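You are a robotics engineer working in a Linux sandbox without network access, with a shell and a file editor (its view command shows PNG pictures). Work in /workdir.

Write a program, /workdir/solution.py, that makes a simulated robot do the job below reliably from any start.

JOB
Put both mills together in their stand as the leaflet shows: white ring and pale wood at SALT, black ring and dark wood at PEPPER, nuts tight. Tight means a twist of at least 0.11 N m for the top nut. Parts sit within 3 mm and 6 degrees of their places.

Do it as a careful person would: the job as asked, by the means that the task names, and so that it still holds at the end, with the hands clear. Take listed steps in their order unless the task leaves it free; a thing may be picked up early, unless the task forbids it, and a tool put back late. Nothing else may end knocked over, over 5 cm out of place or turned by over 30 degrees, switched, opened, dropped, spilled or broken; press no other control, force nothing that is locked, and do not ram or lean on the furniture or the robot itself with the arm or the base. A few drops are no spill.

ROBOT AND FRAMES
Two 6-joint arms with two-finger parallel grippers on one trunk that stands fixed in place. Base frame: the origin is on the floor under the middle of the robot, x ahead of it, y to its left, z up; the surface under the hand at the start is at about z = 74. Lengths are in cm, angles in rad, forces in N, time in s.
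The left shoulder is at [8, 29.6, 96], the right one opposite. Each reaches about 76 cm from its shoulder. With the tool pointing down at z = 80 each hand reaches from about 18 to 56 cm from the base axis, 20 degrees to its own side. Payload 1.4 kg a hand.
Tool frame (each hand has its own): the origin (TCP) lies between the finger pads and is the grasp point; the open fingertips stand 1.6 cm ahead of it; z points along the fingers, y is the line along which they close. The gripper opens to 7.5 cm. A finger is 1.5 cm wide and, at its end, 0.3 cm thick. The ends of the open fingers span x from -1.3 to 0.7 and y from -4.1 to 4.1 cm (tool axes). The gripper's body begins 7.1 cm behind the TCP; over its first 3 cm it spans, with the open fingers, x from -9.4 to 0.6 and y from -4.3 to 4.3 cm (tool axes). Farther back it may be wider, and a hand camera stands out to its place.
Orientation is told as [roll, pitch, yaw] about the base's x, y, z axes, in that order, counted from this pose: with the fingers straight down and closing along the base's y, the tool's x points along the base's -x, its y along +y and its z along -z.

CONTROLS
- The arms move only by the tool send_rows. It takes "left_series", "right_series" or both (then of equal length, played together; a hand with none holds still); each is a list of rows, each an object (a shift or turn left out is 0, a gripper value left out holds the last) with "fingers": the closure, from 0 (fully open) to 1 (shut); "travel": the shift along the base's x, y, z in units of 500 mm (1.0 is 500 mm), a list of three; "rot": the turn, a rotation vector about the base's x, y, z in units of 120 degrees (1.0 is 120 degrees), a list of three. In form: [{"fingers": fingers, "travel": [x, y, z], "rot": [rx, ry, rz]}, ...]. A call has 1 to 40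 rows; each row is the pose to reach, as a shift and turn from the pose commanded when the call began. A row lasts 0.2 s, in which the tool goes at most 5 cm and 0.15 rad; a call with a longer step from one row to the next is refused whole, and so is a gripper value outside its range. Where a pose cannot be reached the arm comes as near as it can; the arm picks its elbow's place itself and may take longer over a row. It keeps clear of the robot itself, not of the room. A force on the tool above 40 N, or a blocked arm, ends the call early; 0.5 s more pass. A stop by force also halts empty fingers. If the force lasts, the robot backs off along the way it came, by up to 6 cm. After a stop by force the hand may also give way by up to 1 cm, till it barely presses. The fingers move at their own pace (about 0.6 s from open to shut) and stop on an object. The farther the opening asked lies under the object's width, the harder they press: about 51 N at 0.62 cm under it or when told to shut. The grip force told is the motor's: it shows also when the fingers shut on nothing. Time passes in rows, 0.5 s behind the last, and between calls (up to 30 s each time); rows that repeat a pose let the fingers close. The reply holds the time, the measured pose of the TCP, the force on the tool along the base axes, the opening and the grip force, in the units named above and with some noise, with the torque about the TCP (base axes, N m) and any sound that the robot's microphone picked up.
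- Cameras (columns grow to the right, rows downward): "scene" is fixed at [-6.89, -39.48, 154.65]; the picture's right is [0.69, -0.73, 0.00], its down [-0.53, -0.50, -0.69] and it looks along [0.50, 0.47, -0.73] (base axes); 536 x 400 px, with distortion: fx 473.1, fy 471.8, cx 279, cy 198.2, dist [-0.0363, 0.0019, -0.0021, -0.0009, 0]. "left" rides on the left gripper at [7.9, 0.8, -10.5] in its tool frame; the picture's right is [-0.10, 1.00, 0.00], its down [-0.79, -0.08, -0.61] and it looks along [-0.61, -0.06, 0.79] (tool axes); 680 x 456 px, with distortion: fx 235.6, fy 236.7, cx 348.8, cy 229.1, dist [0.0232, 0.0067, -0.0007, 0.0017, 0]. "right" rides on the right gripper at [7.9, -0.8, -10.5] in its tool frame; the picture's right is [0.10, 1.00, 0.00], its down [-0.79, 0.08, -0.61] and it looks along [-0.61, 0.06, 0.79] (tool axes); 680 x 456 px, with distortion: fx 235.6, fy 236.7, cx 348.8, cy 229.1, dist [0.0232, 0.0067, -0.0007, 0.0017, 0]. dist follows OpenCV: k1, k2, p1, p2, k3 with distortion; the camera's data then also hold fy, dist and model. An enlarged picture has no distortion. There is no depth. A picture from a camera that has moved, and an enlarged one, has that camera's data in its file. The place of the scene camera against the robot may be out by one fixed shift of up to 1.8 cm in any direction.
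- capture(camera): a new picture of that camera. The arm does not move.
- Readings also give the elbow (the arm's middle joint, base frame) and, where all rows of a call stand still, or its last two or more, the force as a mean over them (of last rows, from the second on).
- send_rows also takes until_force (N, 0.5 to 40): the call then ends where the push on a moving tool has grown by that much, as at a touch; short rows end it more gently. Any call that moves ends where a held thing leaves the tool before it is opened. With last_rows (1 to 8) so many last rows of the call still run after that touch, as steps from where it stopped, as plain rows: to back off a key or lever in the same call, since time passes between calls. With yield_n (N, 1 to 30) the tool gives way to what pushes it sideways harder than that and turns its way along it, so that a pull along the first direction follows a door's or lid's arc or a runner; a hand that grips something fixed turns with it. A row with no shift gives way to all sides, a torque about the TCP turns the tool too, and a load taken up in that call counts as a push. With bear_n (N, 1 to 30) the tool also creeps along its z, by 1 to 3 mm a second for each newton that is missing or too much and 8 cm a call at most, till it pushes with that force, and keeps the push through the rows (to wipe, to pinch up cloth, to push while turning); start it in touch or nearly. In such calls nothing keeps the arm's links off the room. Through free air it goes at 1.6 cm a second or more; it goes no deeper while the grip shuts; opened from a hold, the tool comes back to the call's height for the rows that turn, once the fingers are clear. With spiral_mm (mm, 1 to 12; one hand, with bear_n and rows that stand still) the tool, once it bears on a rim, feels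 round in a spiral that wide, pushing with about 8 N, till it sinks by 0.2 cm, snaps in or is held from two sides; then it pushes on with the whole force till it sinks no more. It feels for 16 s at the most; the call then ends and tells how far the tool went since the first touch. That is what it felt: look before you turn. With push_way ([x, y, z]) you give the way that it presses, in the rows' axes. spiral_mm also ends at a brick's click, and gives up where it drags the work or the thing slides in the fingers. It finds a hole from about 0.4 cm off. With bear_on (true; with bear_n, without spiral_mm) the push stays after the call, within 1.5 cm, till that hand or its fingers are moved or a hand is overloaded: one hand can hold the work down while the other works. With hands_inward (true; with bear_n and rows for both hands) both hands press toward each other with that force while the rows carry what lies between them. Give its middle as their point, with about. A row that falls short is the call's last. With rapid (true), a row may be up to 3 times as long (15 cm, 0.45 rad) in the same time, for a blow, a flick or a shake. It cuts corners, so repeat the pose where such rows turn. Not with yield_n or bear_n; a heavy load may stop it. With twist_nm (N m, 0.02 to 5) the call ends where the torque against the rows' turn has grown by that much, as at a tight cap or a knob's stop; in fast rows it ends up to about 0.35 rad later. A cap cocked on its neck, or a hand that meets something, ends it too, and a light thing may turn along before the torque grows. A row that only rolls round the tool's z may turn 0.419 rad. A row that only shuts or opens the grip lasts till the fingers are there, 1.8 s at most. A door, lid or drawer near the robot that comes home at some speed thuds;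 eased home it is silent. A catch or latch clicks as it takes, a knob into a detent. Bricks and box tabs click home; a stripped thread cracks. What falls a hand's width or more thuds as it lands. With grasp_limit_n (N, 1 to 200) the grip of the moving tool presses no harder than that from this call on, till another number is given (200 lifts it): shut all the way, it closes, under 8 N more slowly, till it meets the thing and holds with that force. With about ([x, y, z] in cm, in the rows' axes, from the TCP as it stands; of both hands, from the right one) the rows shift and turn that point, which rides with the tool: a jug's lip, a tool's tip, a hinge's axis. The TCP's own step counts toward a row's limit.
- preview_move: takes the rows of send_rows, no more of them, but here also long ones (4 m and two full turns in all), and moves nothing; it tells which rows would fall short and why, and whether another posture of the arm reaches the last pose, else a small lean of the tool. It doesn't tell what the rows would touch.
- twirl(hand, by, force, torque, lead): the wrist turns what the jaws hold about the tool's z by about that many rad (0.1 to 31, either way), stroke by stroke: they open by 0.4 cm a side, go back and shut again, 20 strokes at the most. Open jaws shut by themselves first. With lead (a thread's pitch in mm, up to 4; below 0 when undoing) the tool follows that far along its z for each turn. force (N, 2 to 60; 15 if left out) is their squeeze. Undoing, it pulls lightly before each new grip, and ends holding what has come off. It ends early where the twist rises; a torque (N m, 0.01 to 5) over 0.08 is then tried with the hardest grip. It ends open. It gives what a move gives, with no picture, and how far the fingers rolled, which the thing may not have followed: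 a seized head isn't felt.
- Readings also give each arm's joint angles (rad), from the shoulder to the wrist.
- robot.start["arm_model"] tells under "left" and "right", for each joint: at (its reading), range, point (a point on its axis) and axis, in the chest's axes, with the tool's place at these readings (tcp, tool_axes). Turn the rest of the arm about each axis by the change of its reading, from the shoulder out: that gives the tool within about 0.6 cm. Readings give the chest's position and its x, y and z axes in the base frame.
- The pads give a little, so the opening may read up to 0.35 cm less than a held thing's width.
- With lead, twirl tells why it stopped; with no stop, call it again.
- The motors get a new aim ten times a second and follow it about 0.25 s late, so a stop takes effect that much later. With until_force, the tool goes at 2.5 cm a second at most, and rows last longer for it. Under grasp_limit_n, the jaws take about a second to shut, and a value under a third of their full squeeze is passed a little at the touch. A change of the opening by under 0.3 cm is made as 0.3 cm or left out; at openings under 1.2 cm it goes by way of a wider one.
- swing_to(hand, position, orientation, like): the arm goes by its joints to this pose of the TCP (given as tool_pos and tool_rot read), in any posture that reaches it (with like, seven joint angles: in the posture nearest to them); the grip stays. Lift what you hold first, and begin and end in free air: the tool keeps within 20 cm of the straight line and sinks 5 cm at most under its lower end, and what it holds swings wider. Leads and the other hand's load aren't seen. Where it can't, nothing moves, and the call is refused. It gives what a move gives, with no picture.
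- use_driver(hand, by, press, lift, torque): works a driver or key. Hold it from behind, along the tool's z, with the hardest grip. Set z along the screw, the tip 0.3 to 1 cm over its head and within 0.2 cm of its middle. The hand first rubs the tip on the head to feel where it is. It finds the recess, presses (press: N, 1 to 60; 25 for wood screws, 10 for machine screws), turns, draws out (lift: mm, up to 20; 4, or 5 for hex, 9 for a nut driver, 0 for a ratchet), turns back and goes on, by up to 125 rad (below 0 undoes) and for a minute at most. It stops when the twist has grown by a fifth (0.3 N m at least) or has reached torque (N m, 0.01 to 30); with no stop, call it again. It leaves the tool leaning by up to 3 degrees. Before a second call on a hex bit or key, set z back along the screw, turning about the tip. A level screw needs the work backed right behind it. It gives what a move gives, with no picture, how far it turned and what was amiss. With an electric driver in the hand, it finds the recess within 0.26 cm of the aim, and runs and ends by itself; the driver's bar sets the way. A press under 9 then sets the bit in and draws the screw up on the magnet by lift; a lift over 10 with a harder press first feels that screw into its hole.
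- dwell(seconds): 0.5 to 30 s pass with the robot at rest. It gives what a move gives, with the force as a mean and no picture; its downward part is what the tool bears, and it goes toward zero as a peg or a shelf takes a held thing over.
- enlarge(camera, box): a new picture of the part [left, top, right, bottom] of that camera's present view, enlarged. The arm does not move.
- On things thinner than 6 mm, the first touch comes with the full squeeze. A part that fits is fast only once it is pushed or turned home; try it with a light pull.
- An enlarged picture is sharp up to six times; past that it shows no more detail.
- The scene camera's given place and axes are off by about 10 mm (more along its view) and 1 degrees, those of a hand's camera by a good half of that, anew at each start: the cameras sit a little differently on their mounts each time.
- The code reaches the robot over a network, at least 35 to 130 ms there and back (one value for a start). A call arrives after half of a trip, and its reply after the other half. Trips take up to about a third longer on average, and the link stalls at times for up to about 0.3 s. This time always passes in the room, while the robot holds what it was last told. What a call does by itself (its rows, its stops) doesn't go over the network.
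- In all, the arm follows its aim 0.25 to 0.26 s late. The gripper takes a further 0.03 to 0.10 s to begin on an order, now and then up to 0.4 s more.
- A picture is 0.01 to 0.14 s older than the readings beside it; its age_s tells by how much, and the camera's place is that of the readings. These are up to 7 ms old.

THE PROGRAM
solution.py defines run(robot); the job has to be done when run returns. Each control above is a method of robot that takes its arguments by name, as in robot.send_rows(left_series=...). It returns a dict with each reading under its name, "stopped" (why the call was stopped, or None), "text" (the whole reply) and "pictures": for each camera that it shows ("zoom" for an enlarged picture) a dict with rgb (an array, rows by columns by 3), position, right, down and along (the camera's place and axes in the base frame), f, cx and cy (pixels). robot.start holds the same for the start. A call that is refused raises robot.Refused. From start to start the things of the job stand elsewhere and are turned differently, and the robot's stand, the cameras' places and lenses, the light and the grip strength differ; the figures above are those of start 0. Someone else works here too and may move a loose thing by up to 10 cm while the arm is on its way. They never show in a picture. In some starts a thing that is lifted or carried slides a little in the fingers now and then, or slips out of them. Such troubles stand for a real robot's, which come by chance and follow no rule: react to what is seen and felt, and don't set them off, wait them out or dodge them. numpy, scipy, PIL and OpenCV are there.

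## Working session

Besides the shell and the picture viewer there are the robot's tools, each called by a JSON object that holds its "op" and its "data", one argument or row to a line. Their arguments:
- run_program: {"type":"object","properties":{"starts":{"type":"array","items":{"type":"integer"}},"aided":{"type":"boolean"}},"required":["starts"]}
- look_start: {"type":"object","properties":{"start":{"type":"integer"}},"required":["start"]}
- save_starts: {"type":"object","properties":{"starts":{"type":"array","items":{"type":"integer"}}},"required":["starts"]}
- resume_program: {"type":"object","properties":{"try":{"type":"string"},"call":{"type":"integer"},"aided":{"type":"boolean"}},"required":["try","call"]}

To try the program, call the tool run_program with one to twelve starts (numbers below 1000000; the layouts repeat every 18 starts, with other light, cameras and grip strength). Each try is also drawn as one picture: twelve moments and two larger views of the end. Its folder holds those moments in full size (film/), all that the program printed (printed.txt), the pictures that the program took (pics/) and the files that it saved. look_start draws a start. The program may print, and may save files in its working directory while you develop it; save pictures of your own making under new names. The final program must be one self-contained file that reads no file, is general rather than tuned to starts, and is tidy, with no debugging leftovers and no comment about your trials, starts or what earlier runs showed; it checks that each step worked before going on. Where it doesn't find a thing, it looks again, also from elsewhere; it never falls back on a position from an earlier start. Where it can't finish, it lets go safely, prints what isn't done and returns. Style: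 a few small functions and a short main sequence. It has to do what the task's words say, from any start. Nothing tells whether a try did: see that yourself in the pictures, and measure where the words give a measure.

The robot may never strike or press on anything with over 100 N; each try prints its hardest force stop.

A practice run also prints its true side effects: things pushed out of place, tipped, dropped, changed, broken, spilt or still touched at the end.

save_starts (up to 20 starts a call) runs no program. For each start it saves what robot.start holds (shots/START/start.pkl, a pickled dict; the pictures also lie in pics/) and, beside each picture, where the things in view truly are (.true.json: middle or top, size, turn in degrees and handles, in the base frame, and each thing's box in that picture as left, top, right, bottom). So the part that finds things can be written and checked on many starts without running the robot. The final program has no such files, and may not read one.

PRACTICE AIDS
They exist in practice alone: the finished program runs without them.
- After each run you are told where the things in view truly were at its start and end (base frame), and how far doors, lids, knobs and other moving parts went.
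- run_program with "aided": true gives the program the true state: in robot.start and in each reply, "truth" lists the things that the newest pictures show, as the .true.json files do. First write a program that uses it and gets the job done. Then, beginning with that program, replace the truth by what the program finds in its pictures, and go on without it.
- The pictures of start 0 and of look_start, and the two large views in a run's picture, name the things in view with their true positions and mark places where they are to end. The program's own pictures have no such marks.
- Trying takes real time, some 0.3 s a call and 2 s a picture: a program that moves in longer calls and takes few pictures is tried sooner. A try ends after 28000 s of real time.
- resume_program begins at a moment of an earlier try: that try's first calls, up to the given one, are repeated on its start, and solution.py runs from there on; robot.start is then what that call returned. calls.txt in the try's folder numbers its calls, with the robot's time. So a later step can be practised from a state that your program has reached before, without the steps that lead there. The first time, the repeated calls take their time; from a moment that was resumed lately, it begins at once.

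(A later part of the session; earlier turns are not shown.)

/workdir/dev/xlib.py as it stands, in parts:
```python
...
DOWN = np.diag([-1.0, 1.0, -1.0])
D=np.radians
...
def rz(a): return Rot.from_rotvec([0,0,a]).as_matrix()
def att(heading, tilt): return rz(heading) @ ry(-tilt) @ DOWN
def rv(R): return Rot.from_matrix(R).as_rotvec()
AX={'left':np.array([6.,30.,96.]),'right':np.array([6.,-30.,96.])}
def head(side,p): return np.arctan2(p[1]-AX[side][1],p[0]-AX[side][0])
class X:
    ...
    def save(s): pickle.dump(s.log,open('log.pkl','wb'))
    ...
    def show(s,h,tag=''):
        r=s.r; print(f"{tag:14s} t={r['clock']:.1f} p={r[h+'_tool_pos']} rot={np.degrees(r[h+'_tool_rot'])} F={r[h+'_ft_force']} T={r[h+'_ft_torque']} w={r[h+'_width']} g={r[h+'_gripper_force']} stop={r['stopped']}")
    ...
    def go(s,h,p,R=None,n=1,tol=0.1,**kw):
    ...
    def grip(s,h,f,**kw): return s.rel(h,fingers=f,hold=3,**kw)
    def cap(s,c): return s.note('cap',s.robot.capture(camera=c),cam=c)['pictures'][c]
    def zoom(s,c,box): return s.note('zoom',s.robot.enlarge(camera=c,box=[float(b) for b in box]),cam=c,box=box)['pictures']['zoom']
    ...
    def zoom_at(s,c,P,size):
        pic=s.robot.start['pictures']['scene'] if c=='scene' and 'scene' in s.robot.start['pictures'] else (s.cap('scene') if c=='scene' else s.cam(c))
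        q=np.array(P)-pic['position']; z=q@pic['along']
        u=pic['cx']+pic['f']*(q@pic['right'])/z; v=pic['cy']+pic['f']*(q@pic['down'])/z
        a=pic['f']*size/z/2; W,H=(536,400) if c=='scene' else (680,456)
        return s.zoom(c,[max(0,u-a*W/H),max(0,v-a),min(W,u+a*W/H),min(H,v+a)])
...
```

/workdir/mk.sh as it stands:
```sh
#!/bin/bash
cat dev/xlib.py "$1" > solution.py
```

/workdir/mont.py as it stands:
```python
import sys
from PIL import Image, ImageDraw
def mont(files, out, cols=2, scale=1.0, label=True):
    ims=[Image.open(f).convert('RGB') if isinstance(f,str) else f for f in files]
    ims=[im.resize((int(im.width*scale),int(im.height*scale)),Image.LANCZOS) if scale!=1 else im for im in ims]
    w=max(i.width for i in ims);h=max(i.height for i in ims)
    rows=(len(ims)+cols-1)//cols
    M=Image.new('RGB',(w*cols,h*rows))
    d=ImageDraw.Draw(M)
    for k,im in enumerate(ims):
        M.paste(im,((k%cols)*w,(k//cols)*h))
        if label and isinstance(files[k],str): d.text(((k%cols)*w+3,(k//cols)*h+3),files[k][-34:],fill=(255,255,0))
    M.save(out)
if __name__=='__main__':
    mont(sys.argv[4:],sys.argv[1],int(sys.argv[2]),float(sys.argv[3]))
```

View /workdir/tmp/a.png

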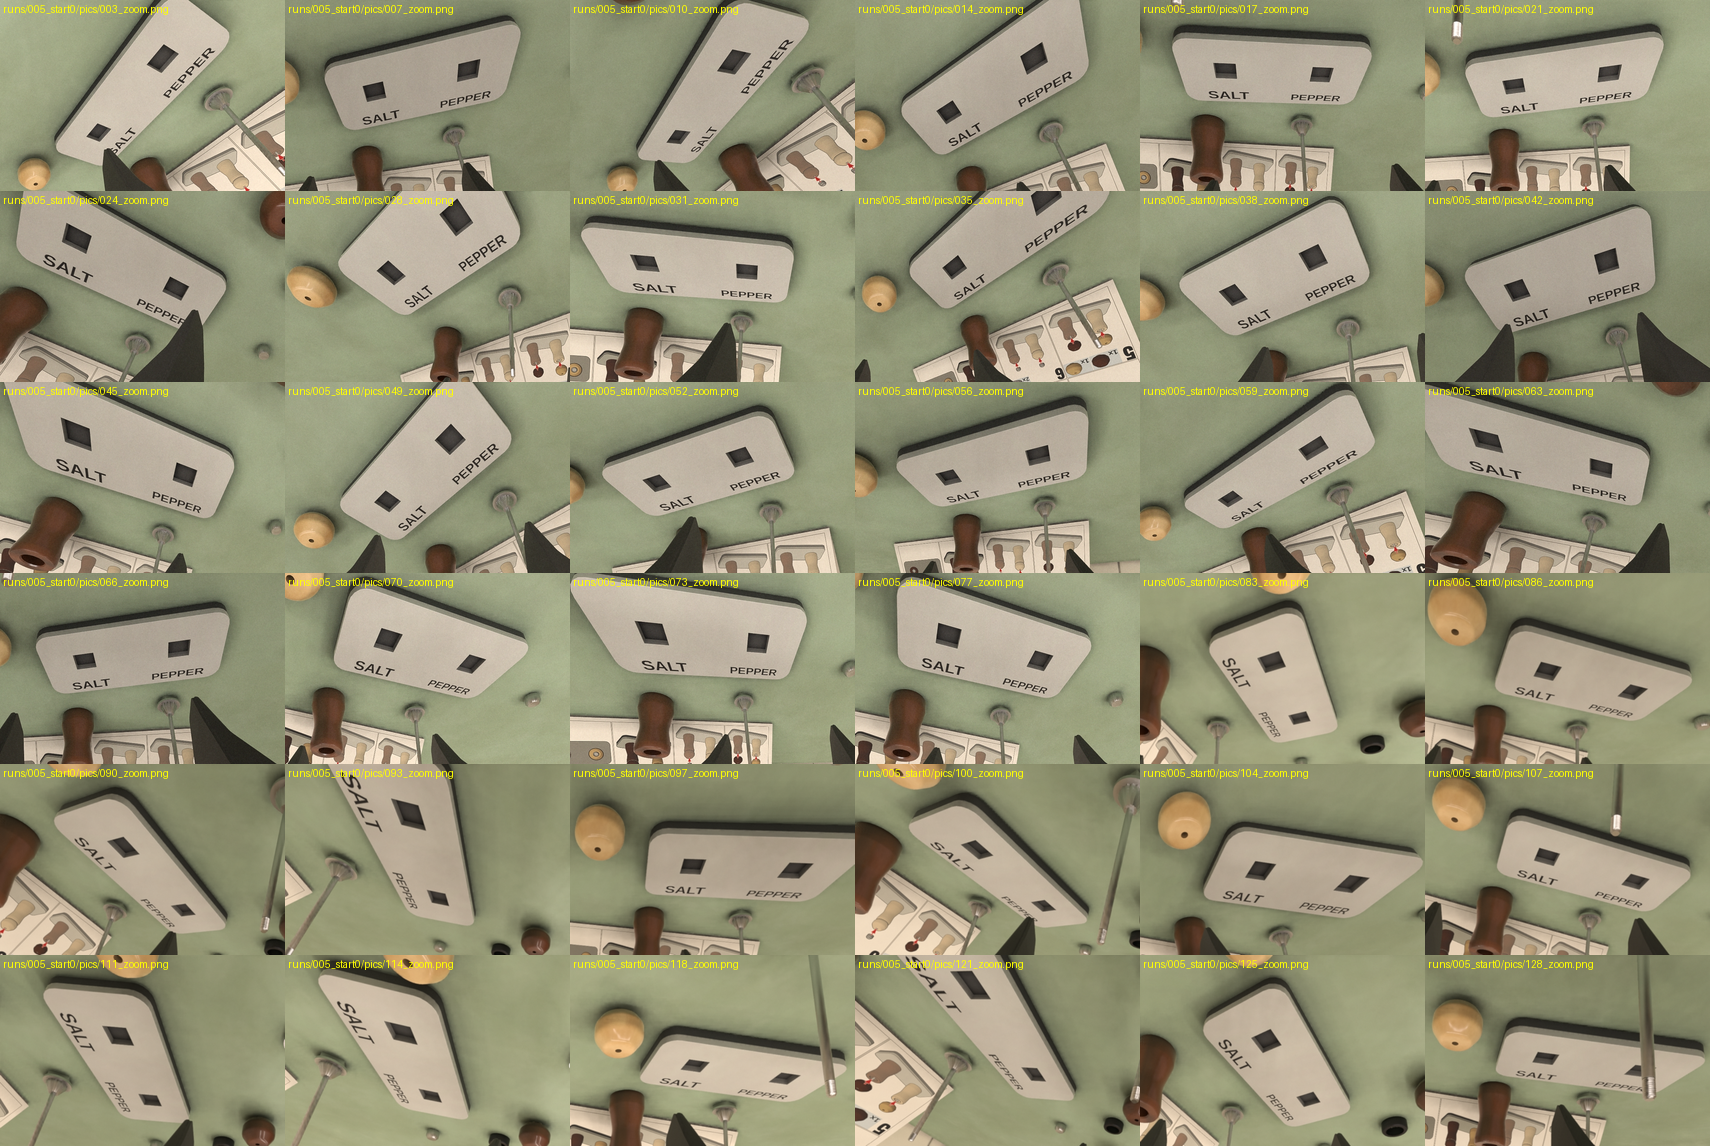

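```bash
cd /workdir; cat > dev/an1.py <<'EOF'
import numpy as np, cv2, pickle, json, sys, glob
from scipy.optimize import least_squares
from scipy.ndimage import map_coordinates
from scipy.spatial.transform import Rotation as Rot
sys.path.insert(0,'/workdir/dev')
from xlib import *
def load(f):
    c=json.load(open(f[:-4]+'.json')); c['rgb']=cv2.imread(f)[:,:,::-1].astype(np.float32)
    c['R']=Rot.from_matrix(np.array([c['right'],c['down'],c['along']]).T).as_matrix(); c['p']=np.array(c['position']); return c
def proj(c,P,R,p):
    q=(P-p)@R; return np.c_[c['cx']+c['f']*q[:,0]/q[:,2], c['cy']+c['f']*q[:,1]/q[:,2]]
def stand_pts(sh):
    a,b,r,s,d=sh
    P=[];N=[]
    for sg in(1,-1):
        for t in np.linspace(-1,1,40): P.append([t*(a-r),sg*b]);N.append([0,sg])
        for t in np.linspace(-1,1,16): P.append([sg*a,t*(b-r)]);N.append([sg,0])
        for s2 in(1,-1):
            for t in np.linspace(0.1,1.47,6): P.append([sg*(a-r+r*np.cos(t)),s2*(b-r+r*np.sin(t))]);N.append([sg*np.cos(t),s2*np.sin(t)])
            for t in np.linspace(-.8,.8,9):
                P.append([sg*d+t*s,s2*s]);N.append([0,-s2]); P.append([sg*d+s2*s,t*s]);N.append([-s2,0])
    P=np.array(P);N=np.array(N,float); return np.c_[P,np.zeros(len(P))],np.c_[N,np.zeros(len(P))]
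def fit(c,S,yaw,sh,free=False):
    g=cv2.GaussianBlur(c['rgb'][:,:,2]*0.6+c['rgb'][:,:,0]*0.4,(0,0),0.8)
    Rs=rz(yaw)
    def pose(x): return Rot.from_rotvec(x[3:6]).as_matrix()@c['R'], c['p']+x[:3]
    def pts(x):
        P,N=stand_pts(x[6:] if free else sh); R,p=pose(x)
        return proj(c,P@Rs.T+S,R,p),proj(c,(P+0.01*np.cross([0,0,1],N))@Rs.T+S,R,p),proj(c,(P+0.01*N)@Rs.T+S,R,p)
    x=np.r_[np.zeros(6),sh] if free else np.zeros(6)
    # coarse shift
    gx=cv2.Sobel(cv2.GaussianBlur(g,(0,0),3),cv2.CV_32F,1,0);gy=cv2.Sobel(cv2.GaussianBlur(g,(0,0),3),cv2.CV_32F,0,1)
    u,ut,un=pts(x); t=ut-u; t/=np.linalg.norm(t,axis=1)[:,None]; n=np.c_[-t[:,1],t[:,0]]; n*=np.sign(((un-u)*n).sum(1))[:,None]
    best=(-1e9,None)
    for du in range(-80,81,4):
        for dv in range(-80,81,4):
            w=(u+[du,dv]).astype(int); k=(w[:,0]>=0)&(w[:,0]<g.shape[1])&(w[:,1]>=0)&(w[:,1]<g.shape[0])
            sc=np.clip(-(gx[w[k,1],w[k,0]]*n[k,0]+gy[w[k,1],w[k,0]]*n[k,1]),-20,40).sum()
            if sc>best[0]: best=(sc,(du,dv))
    x[:6]=least_squares(lambda y:np.r_[(pts(np.r_[y,x[6:]])[0]-u-best[1]).ravel(),y[:3]*100],x[:6]).x
    for rng in(14,10,6,4,3,2,2):
        u,ut,un=pts(x); t=ut-u; t/=np.linalg.norm(t,axis=1)[:,None]; n=np.c_[-t[:,1],t[:,0]]; n*=np.sign(((un-u)*n).sum(1))[:,None]
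        s=np.arange(-rng-1,rng+1.01,0.5); Q=u[:,None]+s[None,:,None]*n[:,None]
        I=map_coordinates(g,[Q[...,1],Q[...,0]],order=1,cval=np.nan)
        G=-(I[:,2:]-I[:,:-2]); bad=np.isnan(G).any(1); G[bad]=0
        G2=np.minimum(G,12)*np.exp(-0.5*(s[1:-1]/rng)**2)*np.c_[np.zeros((len(G),1)),(G[:,1:-1]>=G[:,2:])&(G[:,1:-1]>=G[:,:-2]),np.zeros((len(G),1))]
        j=np.clip(G2.argmax(1),1,G.shape[1]-2); i=np.arange(len(j))
        a,b,d=G[i,j-1],G[i,j],G[i,j+1]; off=s[1:-1][j]+0.5*np.clip(0.5*(a-d)/(a-2*b+d-1e-9),-1,1)
        k=(~bad)&(G2.max(1)>3); tgt=u+off[:,None]*n
        f=lambda y:np.r_[((pts(y)[0]-tgt)*n).sum(1)[k],(y[6]-11.2)*1e3 if free else 0]
        r=least_squares(f,x,loss='cauchy',f_scale=max(0.3,rng/8)); x=r.x
    R,p=pose(x); res=f(x)
    return x,R,p,np.median(abs(res)),(abs(res)<0.7).mean()
if __name__=='__main__':
    run=sys.argv[1]; log=pickle.load(open(run+'/log.pkl','rb'))
    st=[t for e in log for t in (e.get('truth') or []) if 'stand' in t['name']][0]
    S=np.array(st['centre'])+[0,0,1]; yaw=D(st['yaw'])
    out=[]
    for i,e in enumerate(log):
        if e['kind']!='zoom': continue
        c=load(f'{run}/pics/{i+1:03d}_zoom.png')
        x,R,p,med,fr=fit(c,S,yaw,[11.2,5.2,2.0,1.2,5.5],free=len(sys.argv)>2)
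        print(i+1,e['cam'],x[:3],np.degrees(x[3:6]),x[6:].round(3).tolist(),round(med,2),round(fr,2))
        out.append(dict(e=e,R=R,p=p,R0=c['R'],p0=c['p'],med=med,fr=fr,prev=log[i-2],prev2=log[i-3] if i>2 else None))
        if len(sys.argv)>2 and len(out)>13: break
    if len(sys.argv)==2: pickle.dump(out,open(run+'/fit.pkl','wb'))
EOF
python3 dev/an1.py runs/005_start0 free
```

```text
3 left [8.16 0.27 6.1 ] [ 1.33 13.49  3.09] [11.2, 4.655, 1.577, 1.218, 5.85] 0.09 0.83Traceback (most recent call last):
  File "/workdir/dev/an1.py", line 61, in <module>
    c=load(f'{run}/pics/{i+1:03d}_zoom.png')
  File "/workdir/dev/an1.py", line 8, in load
    c=json.load(open(f[:-4]+'.json')); c['rgb']=cv2.imread(f)[:,:,::-1].astype(np.float32)
                ~~~~^^^^^^^^^^^^^^^^
FileNotFoundError: [Errno 2] No such file or directory: 'runs/005_start0/pics/006_zoom.json'
```

```bash
cd /workdir; head -12 runs/005_start0/calls.txt; python3 - <<'EOF'
import re
s=open('/workdir/dev/an1.py').read()
s=s.replace("c=load(f'{run}/pics/{i+1:03d}_zoom.png')","c=load(files.pop(0))").replace("    out=[]\n","    out=[]; files=sorted(glob.glob(run+'/pics/*_zoom.png'))\n")
open('/workdir/dev/an1.py','w').write(s)
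EOF
python3 dev/an1.py runs/005_start0 free; python3 - <<'EOF'
import sys; sys.path.insert(0,'/workdir/dev')
from an1 import *
c=load('/workdir/runs/005_start0/pics/038_zoom.png')
S=np.array([53.9,17.4,76]); Rs=rz(D(95))
X,Y=np.meshgrid(np.arange(-14,14,0.02),np.arange(8,-8,-0.02))
u=proj(c,np.c_[X.ravel(),Y.ravel(),0*X.ravel()]@Rs.T+S,c['R'],c['p']).astype(np.float32).reshape(*X.shape,2)
im=cv2.remap(c['rgb'],u[...,0],u[...,1],cv2.INTER_CUBIC)
for k in range(0,1400,50): im[:,k]=im[:,k]*0.7
for k in range(0,800,50): im[k]=im[k]*0.7
cv2.imwrite('/workdir/tmp/a.png',im[:,:,::-1])
EOF
```

```text
1 2.4 s send_rows
2 3.4 s dwell
3 3.5 s enlarge
4 5.6 s send_rows
5 6.7 s dwell
6 6.7 s enlarge
7 9.3 s send_rows
8 10.3 s dwell
9 10.3 s enlarge
10 12.3 s send_rows
11 13.3 s dwell
12 13.4 s enlarge
3 left [8.16 0.27 6.1 ] [ 1.33 13.49  3.09] [11.2, 4.655, 1.577, 1.218, 5.85] 0.09 0.83
6 left [ 0.16 -1.08  0.33] [ 1.22 -1.61  3.48] [11.2, 5.444, 1.857, 1.271, 5.806] 0.08 0.96
9 left [1.04 0.14 1.04] [1.35 2.11 2.48] [11.2, 5.167, 2.193, 1.253, 5.717] 0.18 0.89
12 left [10.27 -0.28  4.99] [ 0.98 16.27  3.31] [11.2, 4.701, 2.132, 1.283, 5.822] 0.1 0.85
15 left [ 0.38 -0.65 -0.59] [ 1.15 -3.46  2.38] [11.2, 5.088, 2.514, 1.278, 5.796] 0.33 0.74
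18 left [-0.22 -1.    0.4 ] [ 0.38 -1.56  3.35] [11.2, 5.203, 1.825, 1.186, 5.721] 0.07 0.98
21 left [21.53  0.68  8.3 ] [ 0.74 30.6   1.64] [11.2, 4.416, 1.491, 1.315, 5.333] 0.08 0.89
24 left [-0.5  -1.18  0.68] [1.29 0.6  3.48] [11.2, 5.19, 1.801, 1.275, 5.805] 0.05 1.0
27 left [-4.38 -6.99 -3.72] [  7.34 -10.71   9.63] [11.2, 6.255, 2.38, 1.264, 5.986] 0.12 0.86
30 left [ 8.86  7.97 -0.17] [-12.94  13.98  -5.38] [11.2, 4.303, 1.593, 1.183, 5.353] 0.14 0.8
33 left [-0.1  -1.12  0.44] [ 1.95 -0.14  3.09] [11.2, 5.166, 1.871, 1.268, 5.788] 0.11 0.97
36 left [-0.14 -1.25  0.35] [ 2.79 -1.05  2.87] [11.2, 5.2, 1.823, 1.271, 5.808] 0.07 0.99
39 left [ 0.13 -1.04  0.54] [ 1.79 -1.14  3.  ] [11.2, 5.307, 1.85, 1.282, 5.722] 0.06 0.98
42 left [-0.21 -0.9   0.64] [ 2.07 -0.11  3.32] [11.2, 5.257, 1.89, 1.266, 5.788] 0.09 0.97[ WARN:0@0.443] global loadsave.cpp:1063 imwrite_ Unsupported depth image for selected encoder is fallbacked to CV_8U.
```

View /workdir/tmp/a.png

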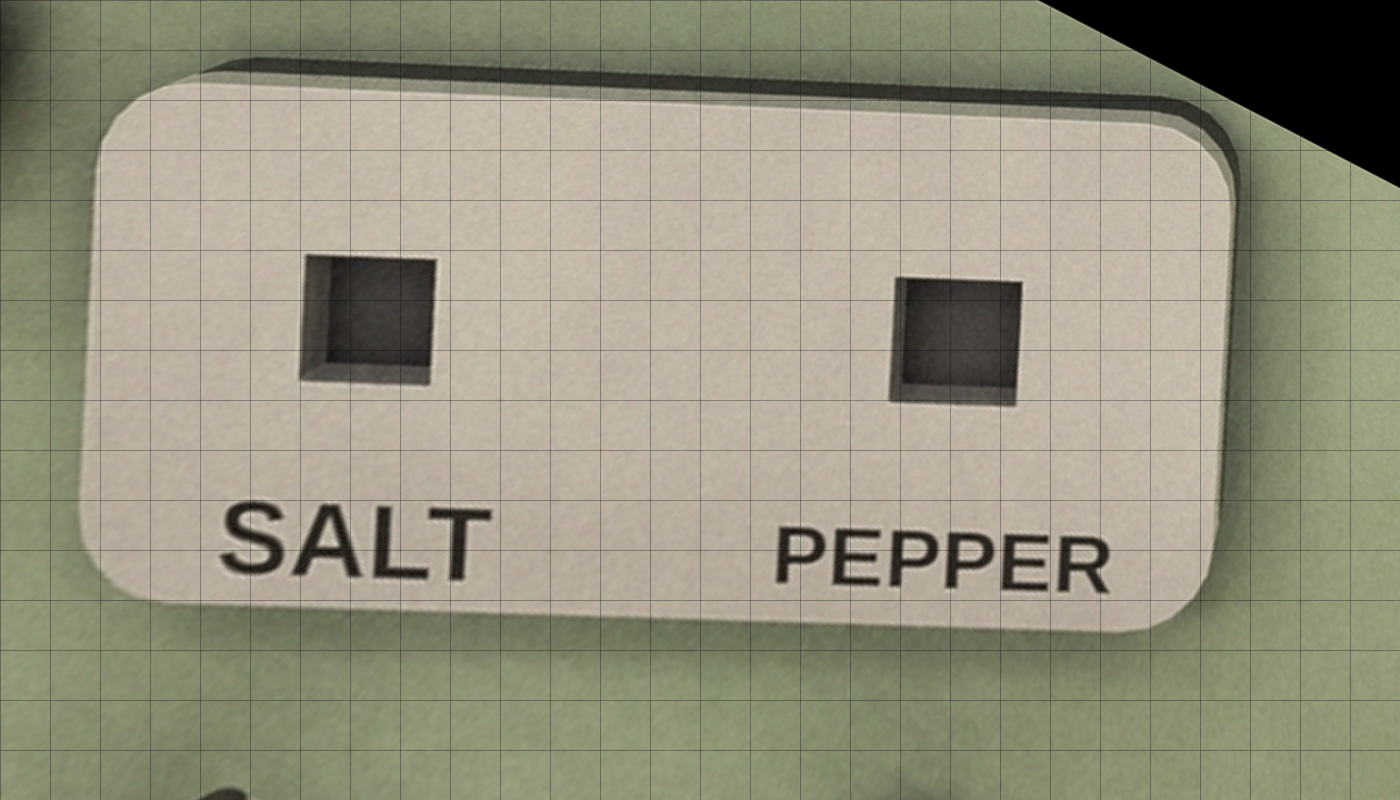

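```bash
cd /workdir; sed -i 's/\[11.2,5.2,2.0,1.2,5.5\]/[11.2,5.2,1.8,1.27,5.8]/' dev/an1.py; for s in 0 3 5 8; do python3 dev/an1.py runs/005_start$s > tmp/fit$s.txt; done; cat > dev/an2.py <<'EOF'
import sys; sys.path.insert(0,'/workdir/dev')
from an1 import *
M=pickle.load(open('/workdir/shots/0/start.pkl','rb'))['arm_model']
def fk(h,q):
    m=M[h]; T=np.eye(4)
    for j in range(7):
        a=np.array(m['axis'][j])
        if not a.any(): continue
        a=a/np.linalg.norm(a); R=Rot.from_rotvec(a*(q[j]-m['at'][j])).as_matrix(); p=np.array(m['point'][j])+[0,0,96]
        A=np.eye(4);A[:3,:3]=R;A[:3,3]=p-R@p; T=T@A
        yield T,T[:3,:3]@a,T[:3,:3]@p+T[:3,3]
def data(s,h):
    out=[]
    for o in pickle.load(open(f'/workdir/runs/005_start{s}/fit.pkl','rb')):
        e=o['e']
        if e['cam']!=h or o['fr']<0.9: continue
        o['q']=np.array(e[h+'_joint angles']); o['tp']=np.array(e[h+'_tool_pos']); o['tR']=Rot.from_euler('xyz',e[h+'_tool_rot']).as_matrix()@DOWN
        o['ax']=[(a,p) for T,a,p in fk(h,o['q'])]
        o['dq']=o['q']-np.array(o['prev2'][h+'_joint angles']) if o['prev2'] else 0*o['q']
        o['w']=rv(o['R']@o['R0'].T); o['d']=o['p']-o['p0']
        o['dt']=o['d']+np.cross(o['w'],o['tp']-o['p0'])
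        out.append(o)
    return out
if __name__=='__main__':
  for s in (0,3):
    for h in('left','right'):
        print(s,h)
        for o in data(s,h)[:14]:
            H=rz(head(h,o['ax'][3][1]))
            print('  q',np.delete(o['q'],2),'dq',np.sign(np.delete(o['dq'],2)).astype(int),'tcp err(arm frame)',o['dt']@H,'rot',np.degrees(o['w']@H),round(o['fr'],2))
EOF
python3 dev/an2.py
```

```text
0 left
  q [0.54 0.29 1.49 1.01 1.8  0.43] dq [ 1  1 -1 -1  1  1] tcp err(arm frame) [ 0.21 -0.2   0.6 ] rot [ 1.96 -0.85  3.49] 1.0
  q [ 0.64 -0.14  1.93  0.94  2.    0.77] dq [ 1 -1  1 -1  1  1] tcp err(arm frame) [0.29 0.05 0.78] rot [ 1.58 -1.45  3.36] 0.99
  q [ 0.63 -0.13  1.97  0.78  1.85  0.52] dq [-1  1  1 -1 -1 -1] tcp err(arm frame) [ 0.15 -0.22  0.73] rot [ 1.23 -1.01  3.38] 0.99
  q [-0.03  0.55  1.13  1.01  1.32 -0.4 ] dq [-1  1 -1 -1 -1 -1] tcp err(arm frame) [-0.29 -0.46  0.48] rot [1.41 0.4  3.51] 1.0
  q [0.1  0.35 1.54 1.   1.73 0.63] dq [-1 -1  1 -1  1  1] tcp err(arm frame) [ 0.45 -0.12  0.57] rot [ 1.82 -0.51  3.  ] 0.99
  q [ 0.15  0.54  1.13  1.25  1.49 -0.48] dq [ 1  1 -1  1 -1 -1] tcp err(arm frame) [0.7  0.08 0.5 ] rot [1.62 1.43 3.23] 0.93
  q [-0.06 -0.06  1.86  0.95  1.45 -0.26] dq [-1 -1  1 -1 -1  1] tcp err(arm frame) [-0.06 -0.13  0.52] rot [1.53 0.01 3.4 ] 0.99
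  q [ 0.39 -0.26  2.15  0.74  1.45 -0.24] dq [ 1 -1 -1  1 -1 -1] tcp err(arm frame) [-0.2  -0.02  0.53] rot [ 1.34 -0.    3.84] 0.99
  q [0.5  0.02 1.78 0.97 1.69 0.43] dq [ 1  1 -1 -1 -1 -1] tcp err(arm frame) [ 0.2  -0.01  0.59] rot [ 1.87 -0.52  3.58] 1.0
  q [0.59 0.63 1.15 1.06 1.98 0.97] dq [ 1  1 -1  1  1  1] tcp err(arm frame) [ 0.37 -0.09  0.69] rot [ 1.94 -1.2   3.19] 0.99
  q [0.27 0.38 1.62 0.74 1.92 0.51] dq [-1 -1  1 -1 -1 -1] tcp err(arm frame) [ 0.32 -0.35  0.66] rot [ 1.43 -1.27  3.21] 0.98
  q [0.47 0.43 1.36 1.08 1.92 0.87] dq [ 1  1 -1  1 -1  1] tcp err(arm frame) [0.41 0.01 0.66] rot [ 2.03 -1.12  3.2 ] 0.99
0 right
  q [ 0.73  0.52  1.27  0.97  1.11 -0.92] dq [-1  1 -1  1 -1 -1] tcp err(arm frame) [ 0.01 -0.54 -0.99] rot [-3.64  2.98  2.12] 0.99
  q [ 1.02  0.05  1.96  0.5   1.59 -0.07] dq [ 1 -1  1 -1 -1 -1] tcp err(arm frame) [-0.37 -1.39 -1.17] rot [-3.85  4.33  1.41] 0.99
  q [0.59 0.66 1.06 1.04 1.73 0.5 ] dq [-1  1 -1  1  1  1] tcp err(arm frame) [-0.31 -0.58 -0.67] rot [-3.4   3.94  2.37] 0.99
  q [ 0.54  0.21  1.57  1.03  1.11 -0.97] dq [-1 -1  1 -1 -1 -1] tcp err(arm frame) [ 0.03 -0.35 -0.79] rot [-3.52  2.58  2.26] 0.99
  q [ 0.49  0.21  1.72  0.89  0.98 -1.17] dq [-1  0  1 -1 -1 -1] tcp err(arm frame) [ 0.01 -0.27 -0.79] rot [-3.48  2.39  2.14] 0.99
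  q [ 0.96  0.35  1.57  0.59  1.36 -0.43] dq [ 1  1 -1 -1 -1 -1] tcp err(arm frame) [-0.18 -1.06 -1.3 ] rot [-3.95  3.8   1.48] 0.99
  q [ 0.6   0.61  1.01  1.    1.4  -0.31] dq [-1  1 -1  1  1  1] tcp err(arm frame) [-0.02 -0.46 -0.98] rot [-3.63  3.37  1.94] 0.99
  q [1.05 0.68 0.81 1.14 1.68 0.25] dq [ 1  1 -1  1 -1 -1] tcp err(arm frame) [-0.33 -1.25 -1.2 ] rot [-3.75  4.46  1.74] 0.99
  q [ 0.71  0.07  1.76  0.85  1.26 -0.63] dq [ 1 -1  1 -1 -1 -1] tcp err(arm frame) [-0.03 -0.67 -0.93] rot [-3.7   3.21  2.02] 0.99
  q [ 0.45 -0.19  2.12  0.55  1.38 -0.22] dq [-1 -1  1  1 -1 -1] tcp err(arm frame) [-0.   -0.5  -1.04] rot [-3.8   3.13  1.47] 0.98
  q [1.06 0.6  1.03 0.95 1.64 0.17] dq [ 1  1 -1  1 -1 -1] tcp err(arm frame) [-0.36 -1.28 -1.29] rot [-3.79  4.44  1.66] 0.98
3 left
  q [ 0.4   0.03  1.75  1.1   1.45 -0.56] dq [0 0 0 0 0 0] tcp err(arm frame) [ 0.2  -0.4   0.27] rot [-0.29 -0.74  1.8 ] 1.0
  q [0.53 0.33 1.43 1.04 1.79 0.43] dq [ 1  1 -1 -1  1  1] tcp err(arm frame) [ 0.38 -0.07  0.36] rot [-0.23 -1.05  1.7 ] 0.98
  q [ 0.17 -0.17  2.04  1.02  1.25 -1.  ] dq [-1 -1  1 -1 -1 -1] tcp err(arm frame) [-0.02 -0.49  0.33] rot [-0.58 -0.39  1.51] 0.99
  q [ 0.4   0.44  1.2   1.18  1.57 -0.05] dq [ 1  1 -1  1  1  1] tcp err(arm frame) [ 0.34 -0.19  0.3 ] rot [-0.35 -0.86  1.71] 0.99
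  q [ 0.65 -0.13  1.92  0.94  2.01  0.78] dq [ 1 -1  1 -1  1  1] tcp err(arm frame) [ 0.27 -0.05  0.43] rot [-0.06 -1.25  1.54] 0.99
  q [ 0.62 -0.11  1.96  0.78  1.84  0.5 ] dq [-1  1  1 -1 -1 -1] tcp err(arm frame) [ 0.36 -0.25  0.42] rot [-0.27 -1.11  1.35] 0.95
  q [-0.03  0.61  1.05  1.03  1.32 -0.41] dq [-1  1 -1  1 -1 -1] tcp err(arm frame) [ 0.12 -0.35  0.46] rot [-0.76 -0.4   1.55] 0.98
  q [ 0.46  0.48  1.34  0.91  1.49 -0.15] dq [ 1 -1  1 -1  1  1] tcp err(arm frame) [ 0.27 -0.28  0.33] rot [-0.41 -0.68  1.6 ] 1.0
  q [ 0.05  0.52  1.11  1.25  1.5  -0.21] dq [-1  1 -1  1  1 -1] tcp err(arm frame) [ 0.29 -0.34  0.33] rot [-0.5  -0.76  1.6 ] 0.99
  q [0.24 0.91 0.67 1.48 1.56 0.07] dq [ 1  1 -1  1  1  1] tcp err(arm frame) [ 0.46 -0.17  0.14] rot [-0.09 -0.86  1.77] 1.0
  q [0.09 0.37 1.51 1.   1.74 0.62] dq [-1 -1  1 -1  1  1] tcp err(arm frame) [ 0.31 -0.15  0.34] rot [-0.26 -0.97  1.5 ] 1.0
  q [ 0.14  0.59  1.06  1.28  1.49 -0.48] dq [ 1  1 -1  1 -1 -1] tcp err(arm frame) [ 0.26 -0.25  0.31] rot [-0.43 -0.69  1.82] 0.99
  q [ 0.23 -0.04  2.17  0.35  1.53  0.04] dq [ 1 -1  1 -1  1  1] tcp err(arm frame) [ 0.19 -0.19  0.49] rot [-0.76 -0.75  1.52] 1.0
  q [ 0.38 -0.27  2.13  0.75  1.45 -0.25] dq [ 1 -1 -1  1 -1 -1] tcp err(arm frame) [ 0.23 -0.33  0.37] rot [-0.53 -0.72  1.69] 1.0
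3 right
  q [ 0.92  0.11  1.78  0.66  1.49 -0.2 ] dq [ 1 -1  1 -1 -1 -1] tcp err(arm frame) [-0.09 -0.34  0.12] rot [-2.2  -1.54  2.56] 0.96
  q [0.85 0.59 1.24 0.88 2.03 0.86] dq [ 1  1 -1 -1  1  1] tcp err(arm frame) [-0.53  0.28 -0.05] rot [-1.82  0.16  2.61] 0.97
  q [ 1.    0.04  1.96  0.5   1.59 -0.07] dq [ 1 -1  1 -1 -1 -1] tcp err(arm frame) [-0.18 -0.3   0.07] rot [-2.35 -1.23  2.51] 0.98
  q [0.57 0.66 1.07 1.04 1.73 0.5 ] dq [-1  1 -1  1  1  1] tcp err(arm frame) [-0.42  0.1   0.17] rot [-1.54 -1.03  3.1 ] 1.0
  q [1.03 0.42 1.29 1.03 1.94 0.76] dq [ 1 -1  1 -1  1  1] tcp err(arm frame) [-0.25 -0.76 -0.32] rot [-0.9  -0.4   3.45] 0.91
  q [ 0.47  0.21  1.74  0.89  0.98 -1.18] dq [-1 -1  1 -1 -1 -1] tcp err(arm frame) [ 0.54 -0.2   0.21] rot [-0.78 -3.1   2.57] 0.97
  q [ 0.96 -0.26  2.05  0.85  1.99  0.77] dq [ 1 -1  1 -1  1  1] tcp err(arm frame) [ 0.27 -1.11 -0.7 ] rot [-1.28 -0.66  3.27] 0.91
  q [ 0.58  0.62  1.    1.    1.4  -0.31] dq [-1  1 -1  1  1  1] tcp err(arm frame) [ 0.03 -0.27  0.14] rot [-1.73 -2.06  2.84] 0.99
  q [0.67 0.65 0.89 1.39 1.74 0.79] dq [-1 -1  1  1  1  1] tcp err(arm frame) [-0.4   0.33  0.12] rot [-1.27 -0.94  3.17] 1.0
  q [0.8  0.38 1.47 0.64 1.84 0.3 ] dq [ 1  1 -1  1  1  1] tcp err(arm frame) [-0.19 -0.51 -0.27] rot [-1.82 -0.82  2.85] 0.91
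  q [1.04 0.59 1.05 0.94 1.63 0.16] dq [ 1  1 -1  1 -1 -1] tcp err(arm frame) [-0.19 -0.16 -0.14] rot [-2.22 -1.06  2.65] 0.95
  q [0.93 0.67 0.96 1.1  1.89 0.52] dq [ 1  1 -1  1  1  1] tcp err(arm frame) [ 0.94  0.14 -0.7 ] rot [-2.62  0.31  2.49] 0.9
```

```bash
cd /workdir; cat > dev/an3.py <<'EOF'
import sys; sys.path.insert(0,'/workdir/dev')
from an2 import *
def tw(a,p,ref): return np.r_[np.cross(a,ref-p),a]
def design(o,S,parts,h):
    ref=o['tp']; cols=[]
    if 'tool' in parts:
        for k in range(3): cols.append(np.r_[o['tR'][:,k],0,0,0])
        for k in range(3): cols.append(tw(o['tR'][:,k],ref,ref)*0.01745)
    if 'stand' in parts:
        cols+= [np.r_[1,0,0,0,0,0],np.r_[0,1,0,0,0,0],tw(np.array([0,0,1.]),S,ref)*0.01745]
    if 'joint' in parts:
        for a,p in o['ax']: cols.append(tw(a,p,ref)*0.01745)
    if 'base' in parts:
        for a in np.eye(3)[:2]: cols.append(tw(a,AX[h],ref)*0.01745)
        cols.append(np.r_[0,0,1,0,0,0])
    if 'sag' in parts:
        P=[p for a,p in o['ax']]; com=[(P[1]+P[2])/2,(P[2]+P[3])/2,P[5]+(P[5]-P[3])*0.2]; m=[1.2,0.9,1.2]
        for j in (1,2,3,4):
            a,p=o['ax'][j]; t=sum(mm*np.cross(c-p,[0,0,-9.8])@a/100 for c,mm in list(zip(com,m))[min(j-1,2):])
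            cols.append(tw(a,p,ref)*0.01745*t)
    if 'lash' in parts:
        for (a,p),s in zip(o['ax'],np.delete(o['dq'],2)): cols.append(tw(a,p,ref)*0.01745*np.clip(s/0.02,-1,1))
    return np.array(cols).T
for s in (0,3,5,8):
  for h in ('left','right'):
    dd=[o for o in data(s,h) if o['fr']>0.95]
    S=np.array([t for t in dd[0]['e']['truth'] if 'stand' in t['name']][0]['centre'])+[0,0,1]
    print('start',s,h,len(dd))
    for parts in (['tool','stand'],['tool','stand','joint'],['tool','stand','joint','sag'],['tool','stand','joint','sag','lash']):
        W=np.array([1,1,1,25,25,25.])
        A=np.vstack([design(o,S,parts,h)*W[:,None] for o in dd]); y=np.concatenate([np.r_[o['dt'],o['w']]*W for o in dd])
        pr=np.r_[[.5]*3,[3]*3,[.05,.05,.3],[1.]*(A.shape[1]-9)]
        x=np.linalg.lstsq(np.vstack([A/0.05,np.diag(1/pr)]),np.r_[y/0.05,0*pr],rcond=None)[0]
        r=((y-A@x).reshape(-1,6)/W); 
        print('   ',len(parts),'res cm',r[:,:3].std(0).round(3).tolist(),'deg',np.degrees(r[:,3:].std(0)), ('tool',x[:6],'j',x[9:15],'sag',x[15:19],'lash',x[19:]) if len(parts)==5 else '')
EOF
python3 dev/an3.py | sed 's/array//g'
```

```text
start 0 left 11
    2 res cm [0.106, 0.096, 0.093] deg [0.55 0.99 0.21] 
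    3 res cm [0.036, 0.065, 0.039] deg [0.16 0.05 0.13] 
    4 res cm [0.036, 0.063, 0.019] deg [0.16 0.04 0.13] 
    5 res cm [0.024, 0.029, 0.016] deg [0.15 0.05 0.06] ('tool', ([-0.22, -0.52, -0.36, -0.52, -0.15, -2.94]), 'j', ([ 0.78, -0.24,  0.17, -0.08,  2.7 ,  0.51]), 'sag', ([ 0.02, -0.07,  0.3 ,  0.5 ]), 'lash', ([-0.12, -0.02, -0.03, -0.01, -0.02, -0.  ]))
start 0 right 11
    2 res cm [0.342, 0.219, 0.205] deg [0.74 1.98 0.34] 
    3 res cm [0.106, 0.168, 0.159] deg [0.19 0.17 0.08] 
    4 res cm [0.108, 0.158, 0.134] deg [0.17 0.18 0.08] 
    5 res cm [0.081, 0.1, 0.133] deg [0.2  0.19 0.14] ('tool', ([-0.35, -0.26,  0.06, -0.22, -0.02, -2.69]), 'j', ([ 0.21,  1.62, -2.84,  2.9 ,  2.6 , -0.41]), 'sag', ([-0.  ,  0.4 ,  0.68,  0.79]), 'lash', ([-0.2 , -0.05, -0.03, -0.14, -0.08,  0.12]))
start 3 left 22
    2 res cm [0.05, 0.07, 0.046] deg [0.27 0.19 0.15] 
    3 res cm [0.045, 0.08, 0.048] deg [0.15 0.12 0.14] 
    4 res cm [0.039, 0.074, 0.035] deg [0.15 0.09 0.15] 
    5 res cm [0.033, 0.051, 0.033] deg [0.13 0.07 0.08] ('tool', ([-0.34, -0.1 , -0.09, -0.13, -0.25, -1.41]), 'j', ([ 0.1 , -0.58,  0.31, -0.66,  0.02,  0.07]), 'sag', ([ 0.04, -0.02,  0.34, -0.52]), 'lash', ([-0.11, -0.01, -0.  , -0.02, -0.08, -0.07]))
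start 3 right 7
    2 res cm [0.064, 0.106, 0.068] deg [0.51 0.29 0.11] 
    3 res cm [0.018, 0.067, 0.103] deg [0.14 0.05 0.07] 
    4 res cm [0.026, 0.054, 0.08] deg [0.13 0.07 0.07] 
    5 res cm [0.02, 0.017, 0.061] deg [0.08 0.06 0.05] ('tool', ([ 0.43, -0.56, -0.02,  0.  , -0.4 , -2.81]), 'j', ([ 0.42, -1.19, -1.17, -0.94,  0.34, -0.46]), 'sag', ([ 0.09,  0.31,  0.16, -0.11]), 'lash', ([-0.03, -0.09, -0.04, -0.16, -0.09,  0.01]))
start 5 left 19
    2 res cm [0.079, 0.188, 0.166] deg [0.34 0.43 0.16] 
    3 res cm [0.077, 0.151, 0.127] deg [0.26 0.18 0.15] 
    4 res cm [0.069, 0.152, 0.102] deg [0.24 0.18 0.14] 
    5 res cm [0.067, 0.141, 0.084] deg [0.23 0.18 0.1 ] ('tool', ([ 0.1 ,  0.13, -0.16, -0.12, -0.02,  2.88]), 'j', ([-0.27, -0.26, -3.67,  0.93,  0.38, -0.47]), 'sag', ([ 0.02,  0.9 , -0.51,  0.77]), 'lash', ([-0.11, -0.07, -0.16, -0.13, -0.04, -0.  ]))
start 5 right 10
    2 res cm [0.151, 0.188, 0.158] deg [0.45 0.79 0.11] 
    3 res cm [0.075, 0.18, 0.151] deg [0.35 0.08 0.11] 
    4 res cm [0.069, 0.167, 0.123] deg [0.26 0.17 0.11] 
    5 res cm [0.06, 0.156, 0.115] deg [0.25 0.17 0.08] ('tool', ([-0.07,  0.3 ,  0.38, -0.53,  0.2 ,  6.22]), 'j', ([ 0.29, -0.73, -1.42,  1.4 ,  1.01,  0.76]), 'sag', ([0.13, 0.22, 1.16, 0.62]), 'lash', ([-0.12,  0.06,  0.04,  0.01, -0.06, -0.06]))
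start 8 left 15
    2 res cm [0.213, 0.251, 0.134] deg [1.11 0.52 0.18] 
    3 res cm [0.183, 0.154, 0.061] deg [0.14 0.26 0.17] 
    4 res cm [0.174, 0.159, 0.055] deg [0.14 0.28 0.18] 
    5 res cm [0.139, 0.114, 0.058] deg [0.14 0.26 0.19] ('tool', ([ 0.04,  0.18,  0.03, -0.38, -0.25,  1.36]), 'j', ([-0.79,  0.84, -1.22,  1.9 , -1.42,  0.02]), 'sag', ([-0.05,  0.17,  0.08, -0.53]), 'lash', ([-0.26, -0.05, -0.03, -0.01, -0.05, -0.11]))
start 8 right 11
    2 res cm [0.192, 0.152, 0.161] deg [1.39 1.1  0.31] 
    3 res cm [0.066, 0.092, 0.149] deg [0.09 0.1  0.16] 
    4 res cm [0.076, 0.095, 0.079] deg [0.12 0.15 0.16] 
    5 res cm [0.086, 0.085, 0.064] deg [0.11 0.11 0.09] ('tool', ([ 0.25,  0.1 ,  0.23, -0.42, -0.26, -3.11]), 'j', ([ 1.17, -2.14,  1.5 , -3.18,  0.59, -0.21]), 'sag', ([ 0.12, -0.1 ,  0.36,  2.08]), 'lash', ([-0.1 ,  0.  , -0.07, -0.11, -0.05, -0.02]))
```

```bash
cd /workdir; cat > dev/e4.py <<'EOF'
def run(robot):
    x=X(robot); t0=time.time()
    L,Rr='left','right'
    # gripper seen from side
    x.go(L,[38,14,97],att(D(0),D(15)),n=2)
    x.go(Rr,[38,-20,99],att(D(80),D(45)),n=2); x.show(L); x.show(Rr)
    x.cap(Rr)
    x.go(Rr,[38,-20,103],att(D(75),D(40)),n=2)
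    x.go(L,[40,6,92],att(D(0),D(15)),n=2); x.show(L); x.show(Rr)
    x.cap(Rr); x.zoom_at(Rr,[38,6,96],24); x.zoom_at(Rr,[40,6,93],10)
    x.zoom_at('scene',[38,6,100],30)
    x.go(L,[38,30,99],att(D(0),D(15)),n=1)
    for f in (0,0.3,0.6,1.0):
        x.grip(Rr,f); x.show(Rr,'f'); x.zoom(Rr,[255,160,443,286])
    x.grip(Rr,0)
    x.go(Rr,[30,-20,96],att(D(60),D(35)))
    # spindle
    x.go(Rr,[30,-10,81.5],att(D(70),D(45)),n=2)
    x.zoom_at(Rr,[34.2,9.6,76.5],9); x.zoom_at(Rr,[32.5,-3.5,74.8],6)
    x.go(Rr,[30,-14,92],att(D(70),D(40)),n=2)
    x.go(Rr,[34,4,94],att(D(70),D(40)),n=2)
    x.zoom_at(Rr,[34.2,9.6,88.5],4)
    x.go(Rr,[44,-16,94],att(D(50),D(40)),n=1)
    # head
    x.go(Rr,[46.5,-5,79],att(D(55),D(48)),n=2)
    x.zoom_at(Rr,[50.2,0.6,76.2],8)
    x.go(Rr,[44,-16,90],att(D(50),D(40)),n=1)
    x.go(Rr,[49,-24,78.5],att(D(20),D(48)),n=2)
    x.zoom_at(Rr,[52.1,-22,74.9],4)
    x.go(Rr,[44,-26,94],att(D(20),D(40)),n=1)
    # barrel
    x.go(L,[36,40,98],att(D(30),D(30)))
    x.go(L,[36,43,81],att(D(45),D(45)),n=2)
    x.zoom_at(L,[43.7,49.2,78.9],14)
    x.go(L,[36,40,98],att(D(30),D(30)))
    x.save(); print('real',time.time()-t0)
EOF
./mk.sh dev/e4.py
```

```text
(no output)
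```

{"op": "run_program", "data": {
  "starts": [0]
}}

```text
start 0: the program ran to its end; ended at 47 s after 47 calls; force stops 0; side effects: none; picture: runs/006_start0/film.png
truly, at the start (base frame, cm): mill stand middle [53.9, 17.4, 75.0], turned 95.0 degrees; mill spindle middle [34.2, 9.6, 81.6], turned -161.0 degrees; grinding ring middle [32.5, -3.5, 74.8], turned -136.0 degrees; mill barrel middle [43.7, 49.2, 78.9], turned -53.0 degrees; mill head middle [50.2, 0.6, 76.2], turned -24.0 degrees; mill spindle middle [65.5, 23.5, 81.6], turned -20.0 degrees; grinding ring middle [43.0, 35.9, 74.8], turned -87.0 degrees; mill barrel middle [68.7, 8.8, 78.9], turned 97.0 degrees; mill head middle [37.2, 27.6, 76.2], turned -93.0 degrees; top nut middle [55.3, 39.5, 74.9], turned -169.0 degrees; top nut middle [52.1, -22.0, 74.9], turned 95.0 degrees
truly, at the end (base frame, cm): mill stand middle [53.9, 17.4, 75.0], turned 95.0 degrees; mill spindle middle [34.2, 9.6, 81.6], turned -161.0 degrees; grinding ring middle [32.5, -3.5, 74.8], turned -136.0 degrees; mill barrel middle [48.9, 54.8, 78.9], turned -57.0 degrees; mill head middle [50.2, 0.6, 76.2], turned -24.0 degrees; mill spindle middle [65.5, 23.5, 81.6], turned -20.0 degrees; grinding ring middle [43.0, 35.9, 74.8], turned -87.0 degrees; mill barrel middle [68.7, 8.8, 78.9], turned 97.0 degrees; mill head middle [37.2, 27.6, 76.2], turned -93.0 degrees; top nut middle [55.3, 39.5, 74.9], turned -169.0 degrees; top nut middle [52.1, -22.0, 74.9], turned 95.0 degrees
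               t=6.4 p=[38.09, 13.91, 96.9] rot=[ -0.11 -14.9    0.23] F=[0.0, 0.3, 0.1] T=[0.02, 0.05, -0.05] w=7.5 g=0.1 stop=None
               t=6.4 p=[37.99, -19.99, 98.99] rot=[ -0.29 -44.98  80.27] F=[-3.6, 0.2, -1.8] T=[-0.01, -0.03, -0.01] w=7.5 g=0.1 stop=None
               t=10.5 p=[40.16, 5.98, 92.07] rot=[  0.   -15.41   0.11] F=[0.7, 0.0, 0.1] T=[0.05, 0.06, 0.05] w=7.5 g=0.1 stop=None
               t=10.5 p=[37.99, -19.85, 103.1] rot=[ -0.11 -39.99  75.29] F=[0.9, -0.4, -0.7] T=[0.03, -0.04, 0.01] w=7.5 g=0.1 stop=None
f              t=14.4 p=[38.0, -19.84, 103.13] rot=[ -0.23 -39.99  75.4 ] F=[0.3, -0.3, -0.1] T=[0.05, -0.01, 0.04] w=7.5 g=0.0 stop=None
f              t=16.2 p=[37.99, -19.86, 103.14] rot=[ -0.23 -39.99  75.4 ] F=[0.1, 0.3, -0.1] T=[0.02, -0.01, 0.03] w=5.29 g=0.0 stop=None
f              t=17.8 p=[38.0, -19.85, 103.19] rot=[ -0.23 -39.99  75.4 ] F=[1.3, -0.6, -1.5] T=[0.01, 0.0, -0.03] w=3.0 g=0.0 stop=None
f              t=19.4 p=[38.01, -19.86, 103.2] rot=[ -0.23 -39.99  75.4 ] F=[0.6, 0.5, -0.4] T=[0.02, 0.01, -0.01] w=0.0 g=39.2 stop=None
real 38.78824710845947
```

```bash
cd /workdir; R=runs/006_start0; ls $R/pics/*.png | tail -n +4 | tr '\n' ' '; python3 mont.py tmp/a.png 3 0.9 $(ls $R/pics/*.png | tail -n +4 | grep -v scene)
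```

```text
runs/006_start0/pics/006_right.png runs/006_start0/pics/011_right.png runs/006_start0/pics/012_zoom.png runs/006_start0/pics/013_zoom.png runs/006_start0/pics/014_zoom.png runs/006_start0/pics/018_zoom.png runs/006_start0/pics/020_zoom.png runs/006_start0/pics/022_zoom.png runs/006_start0/pics/025_zoom.png runs/006_start0/pics/031_zoom.png runs/006_start0/pics/032_zoom.png runs/006_start0/pics/038_zoom.png runs/006_start0/pics/042_zoom.png runs/006_start0/pics/047_zoom.png runs/006_start0/pics/053_zoom.png 
```

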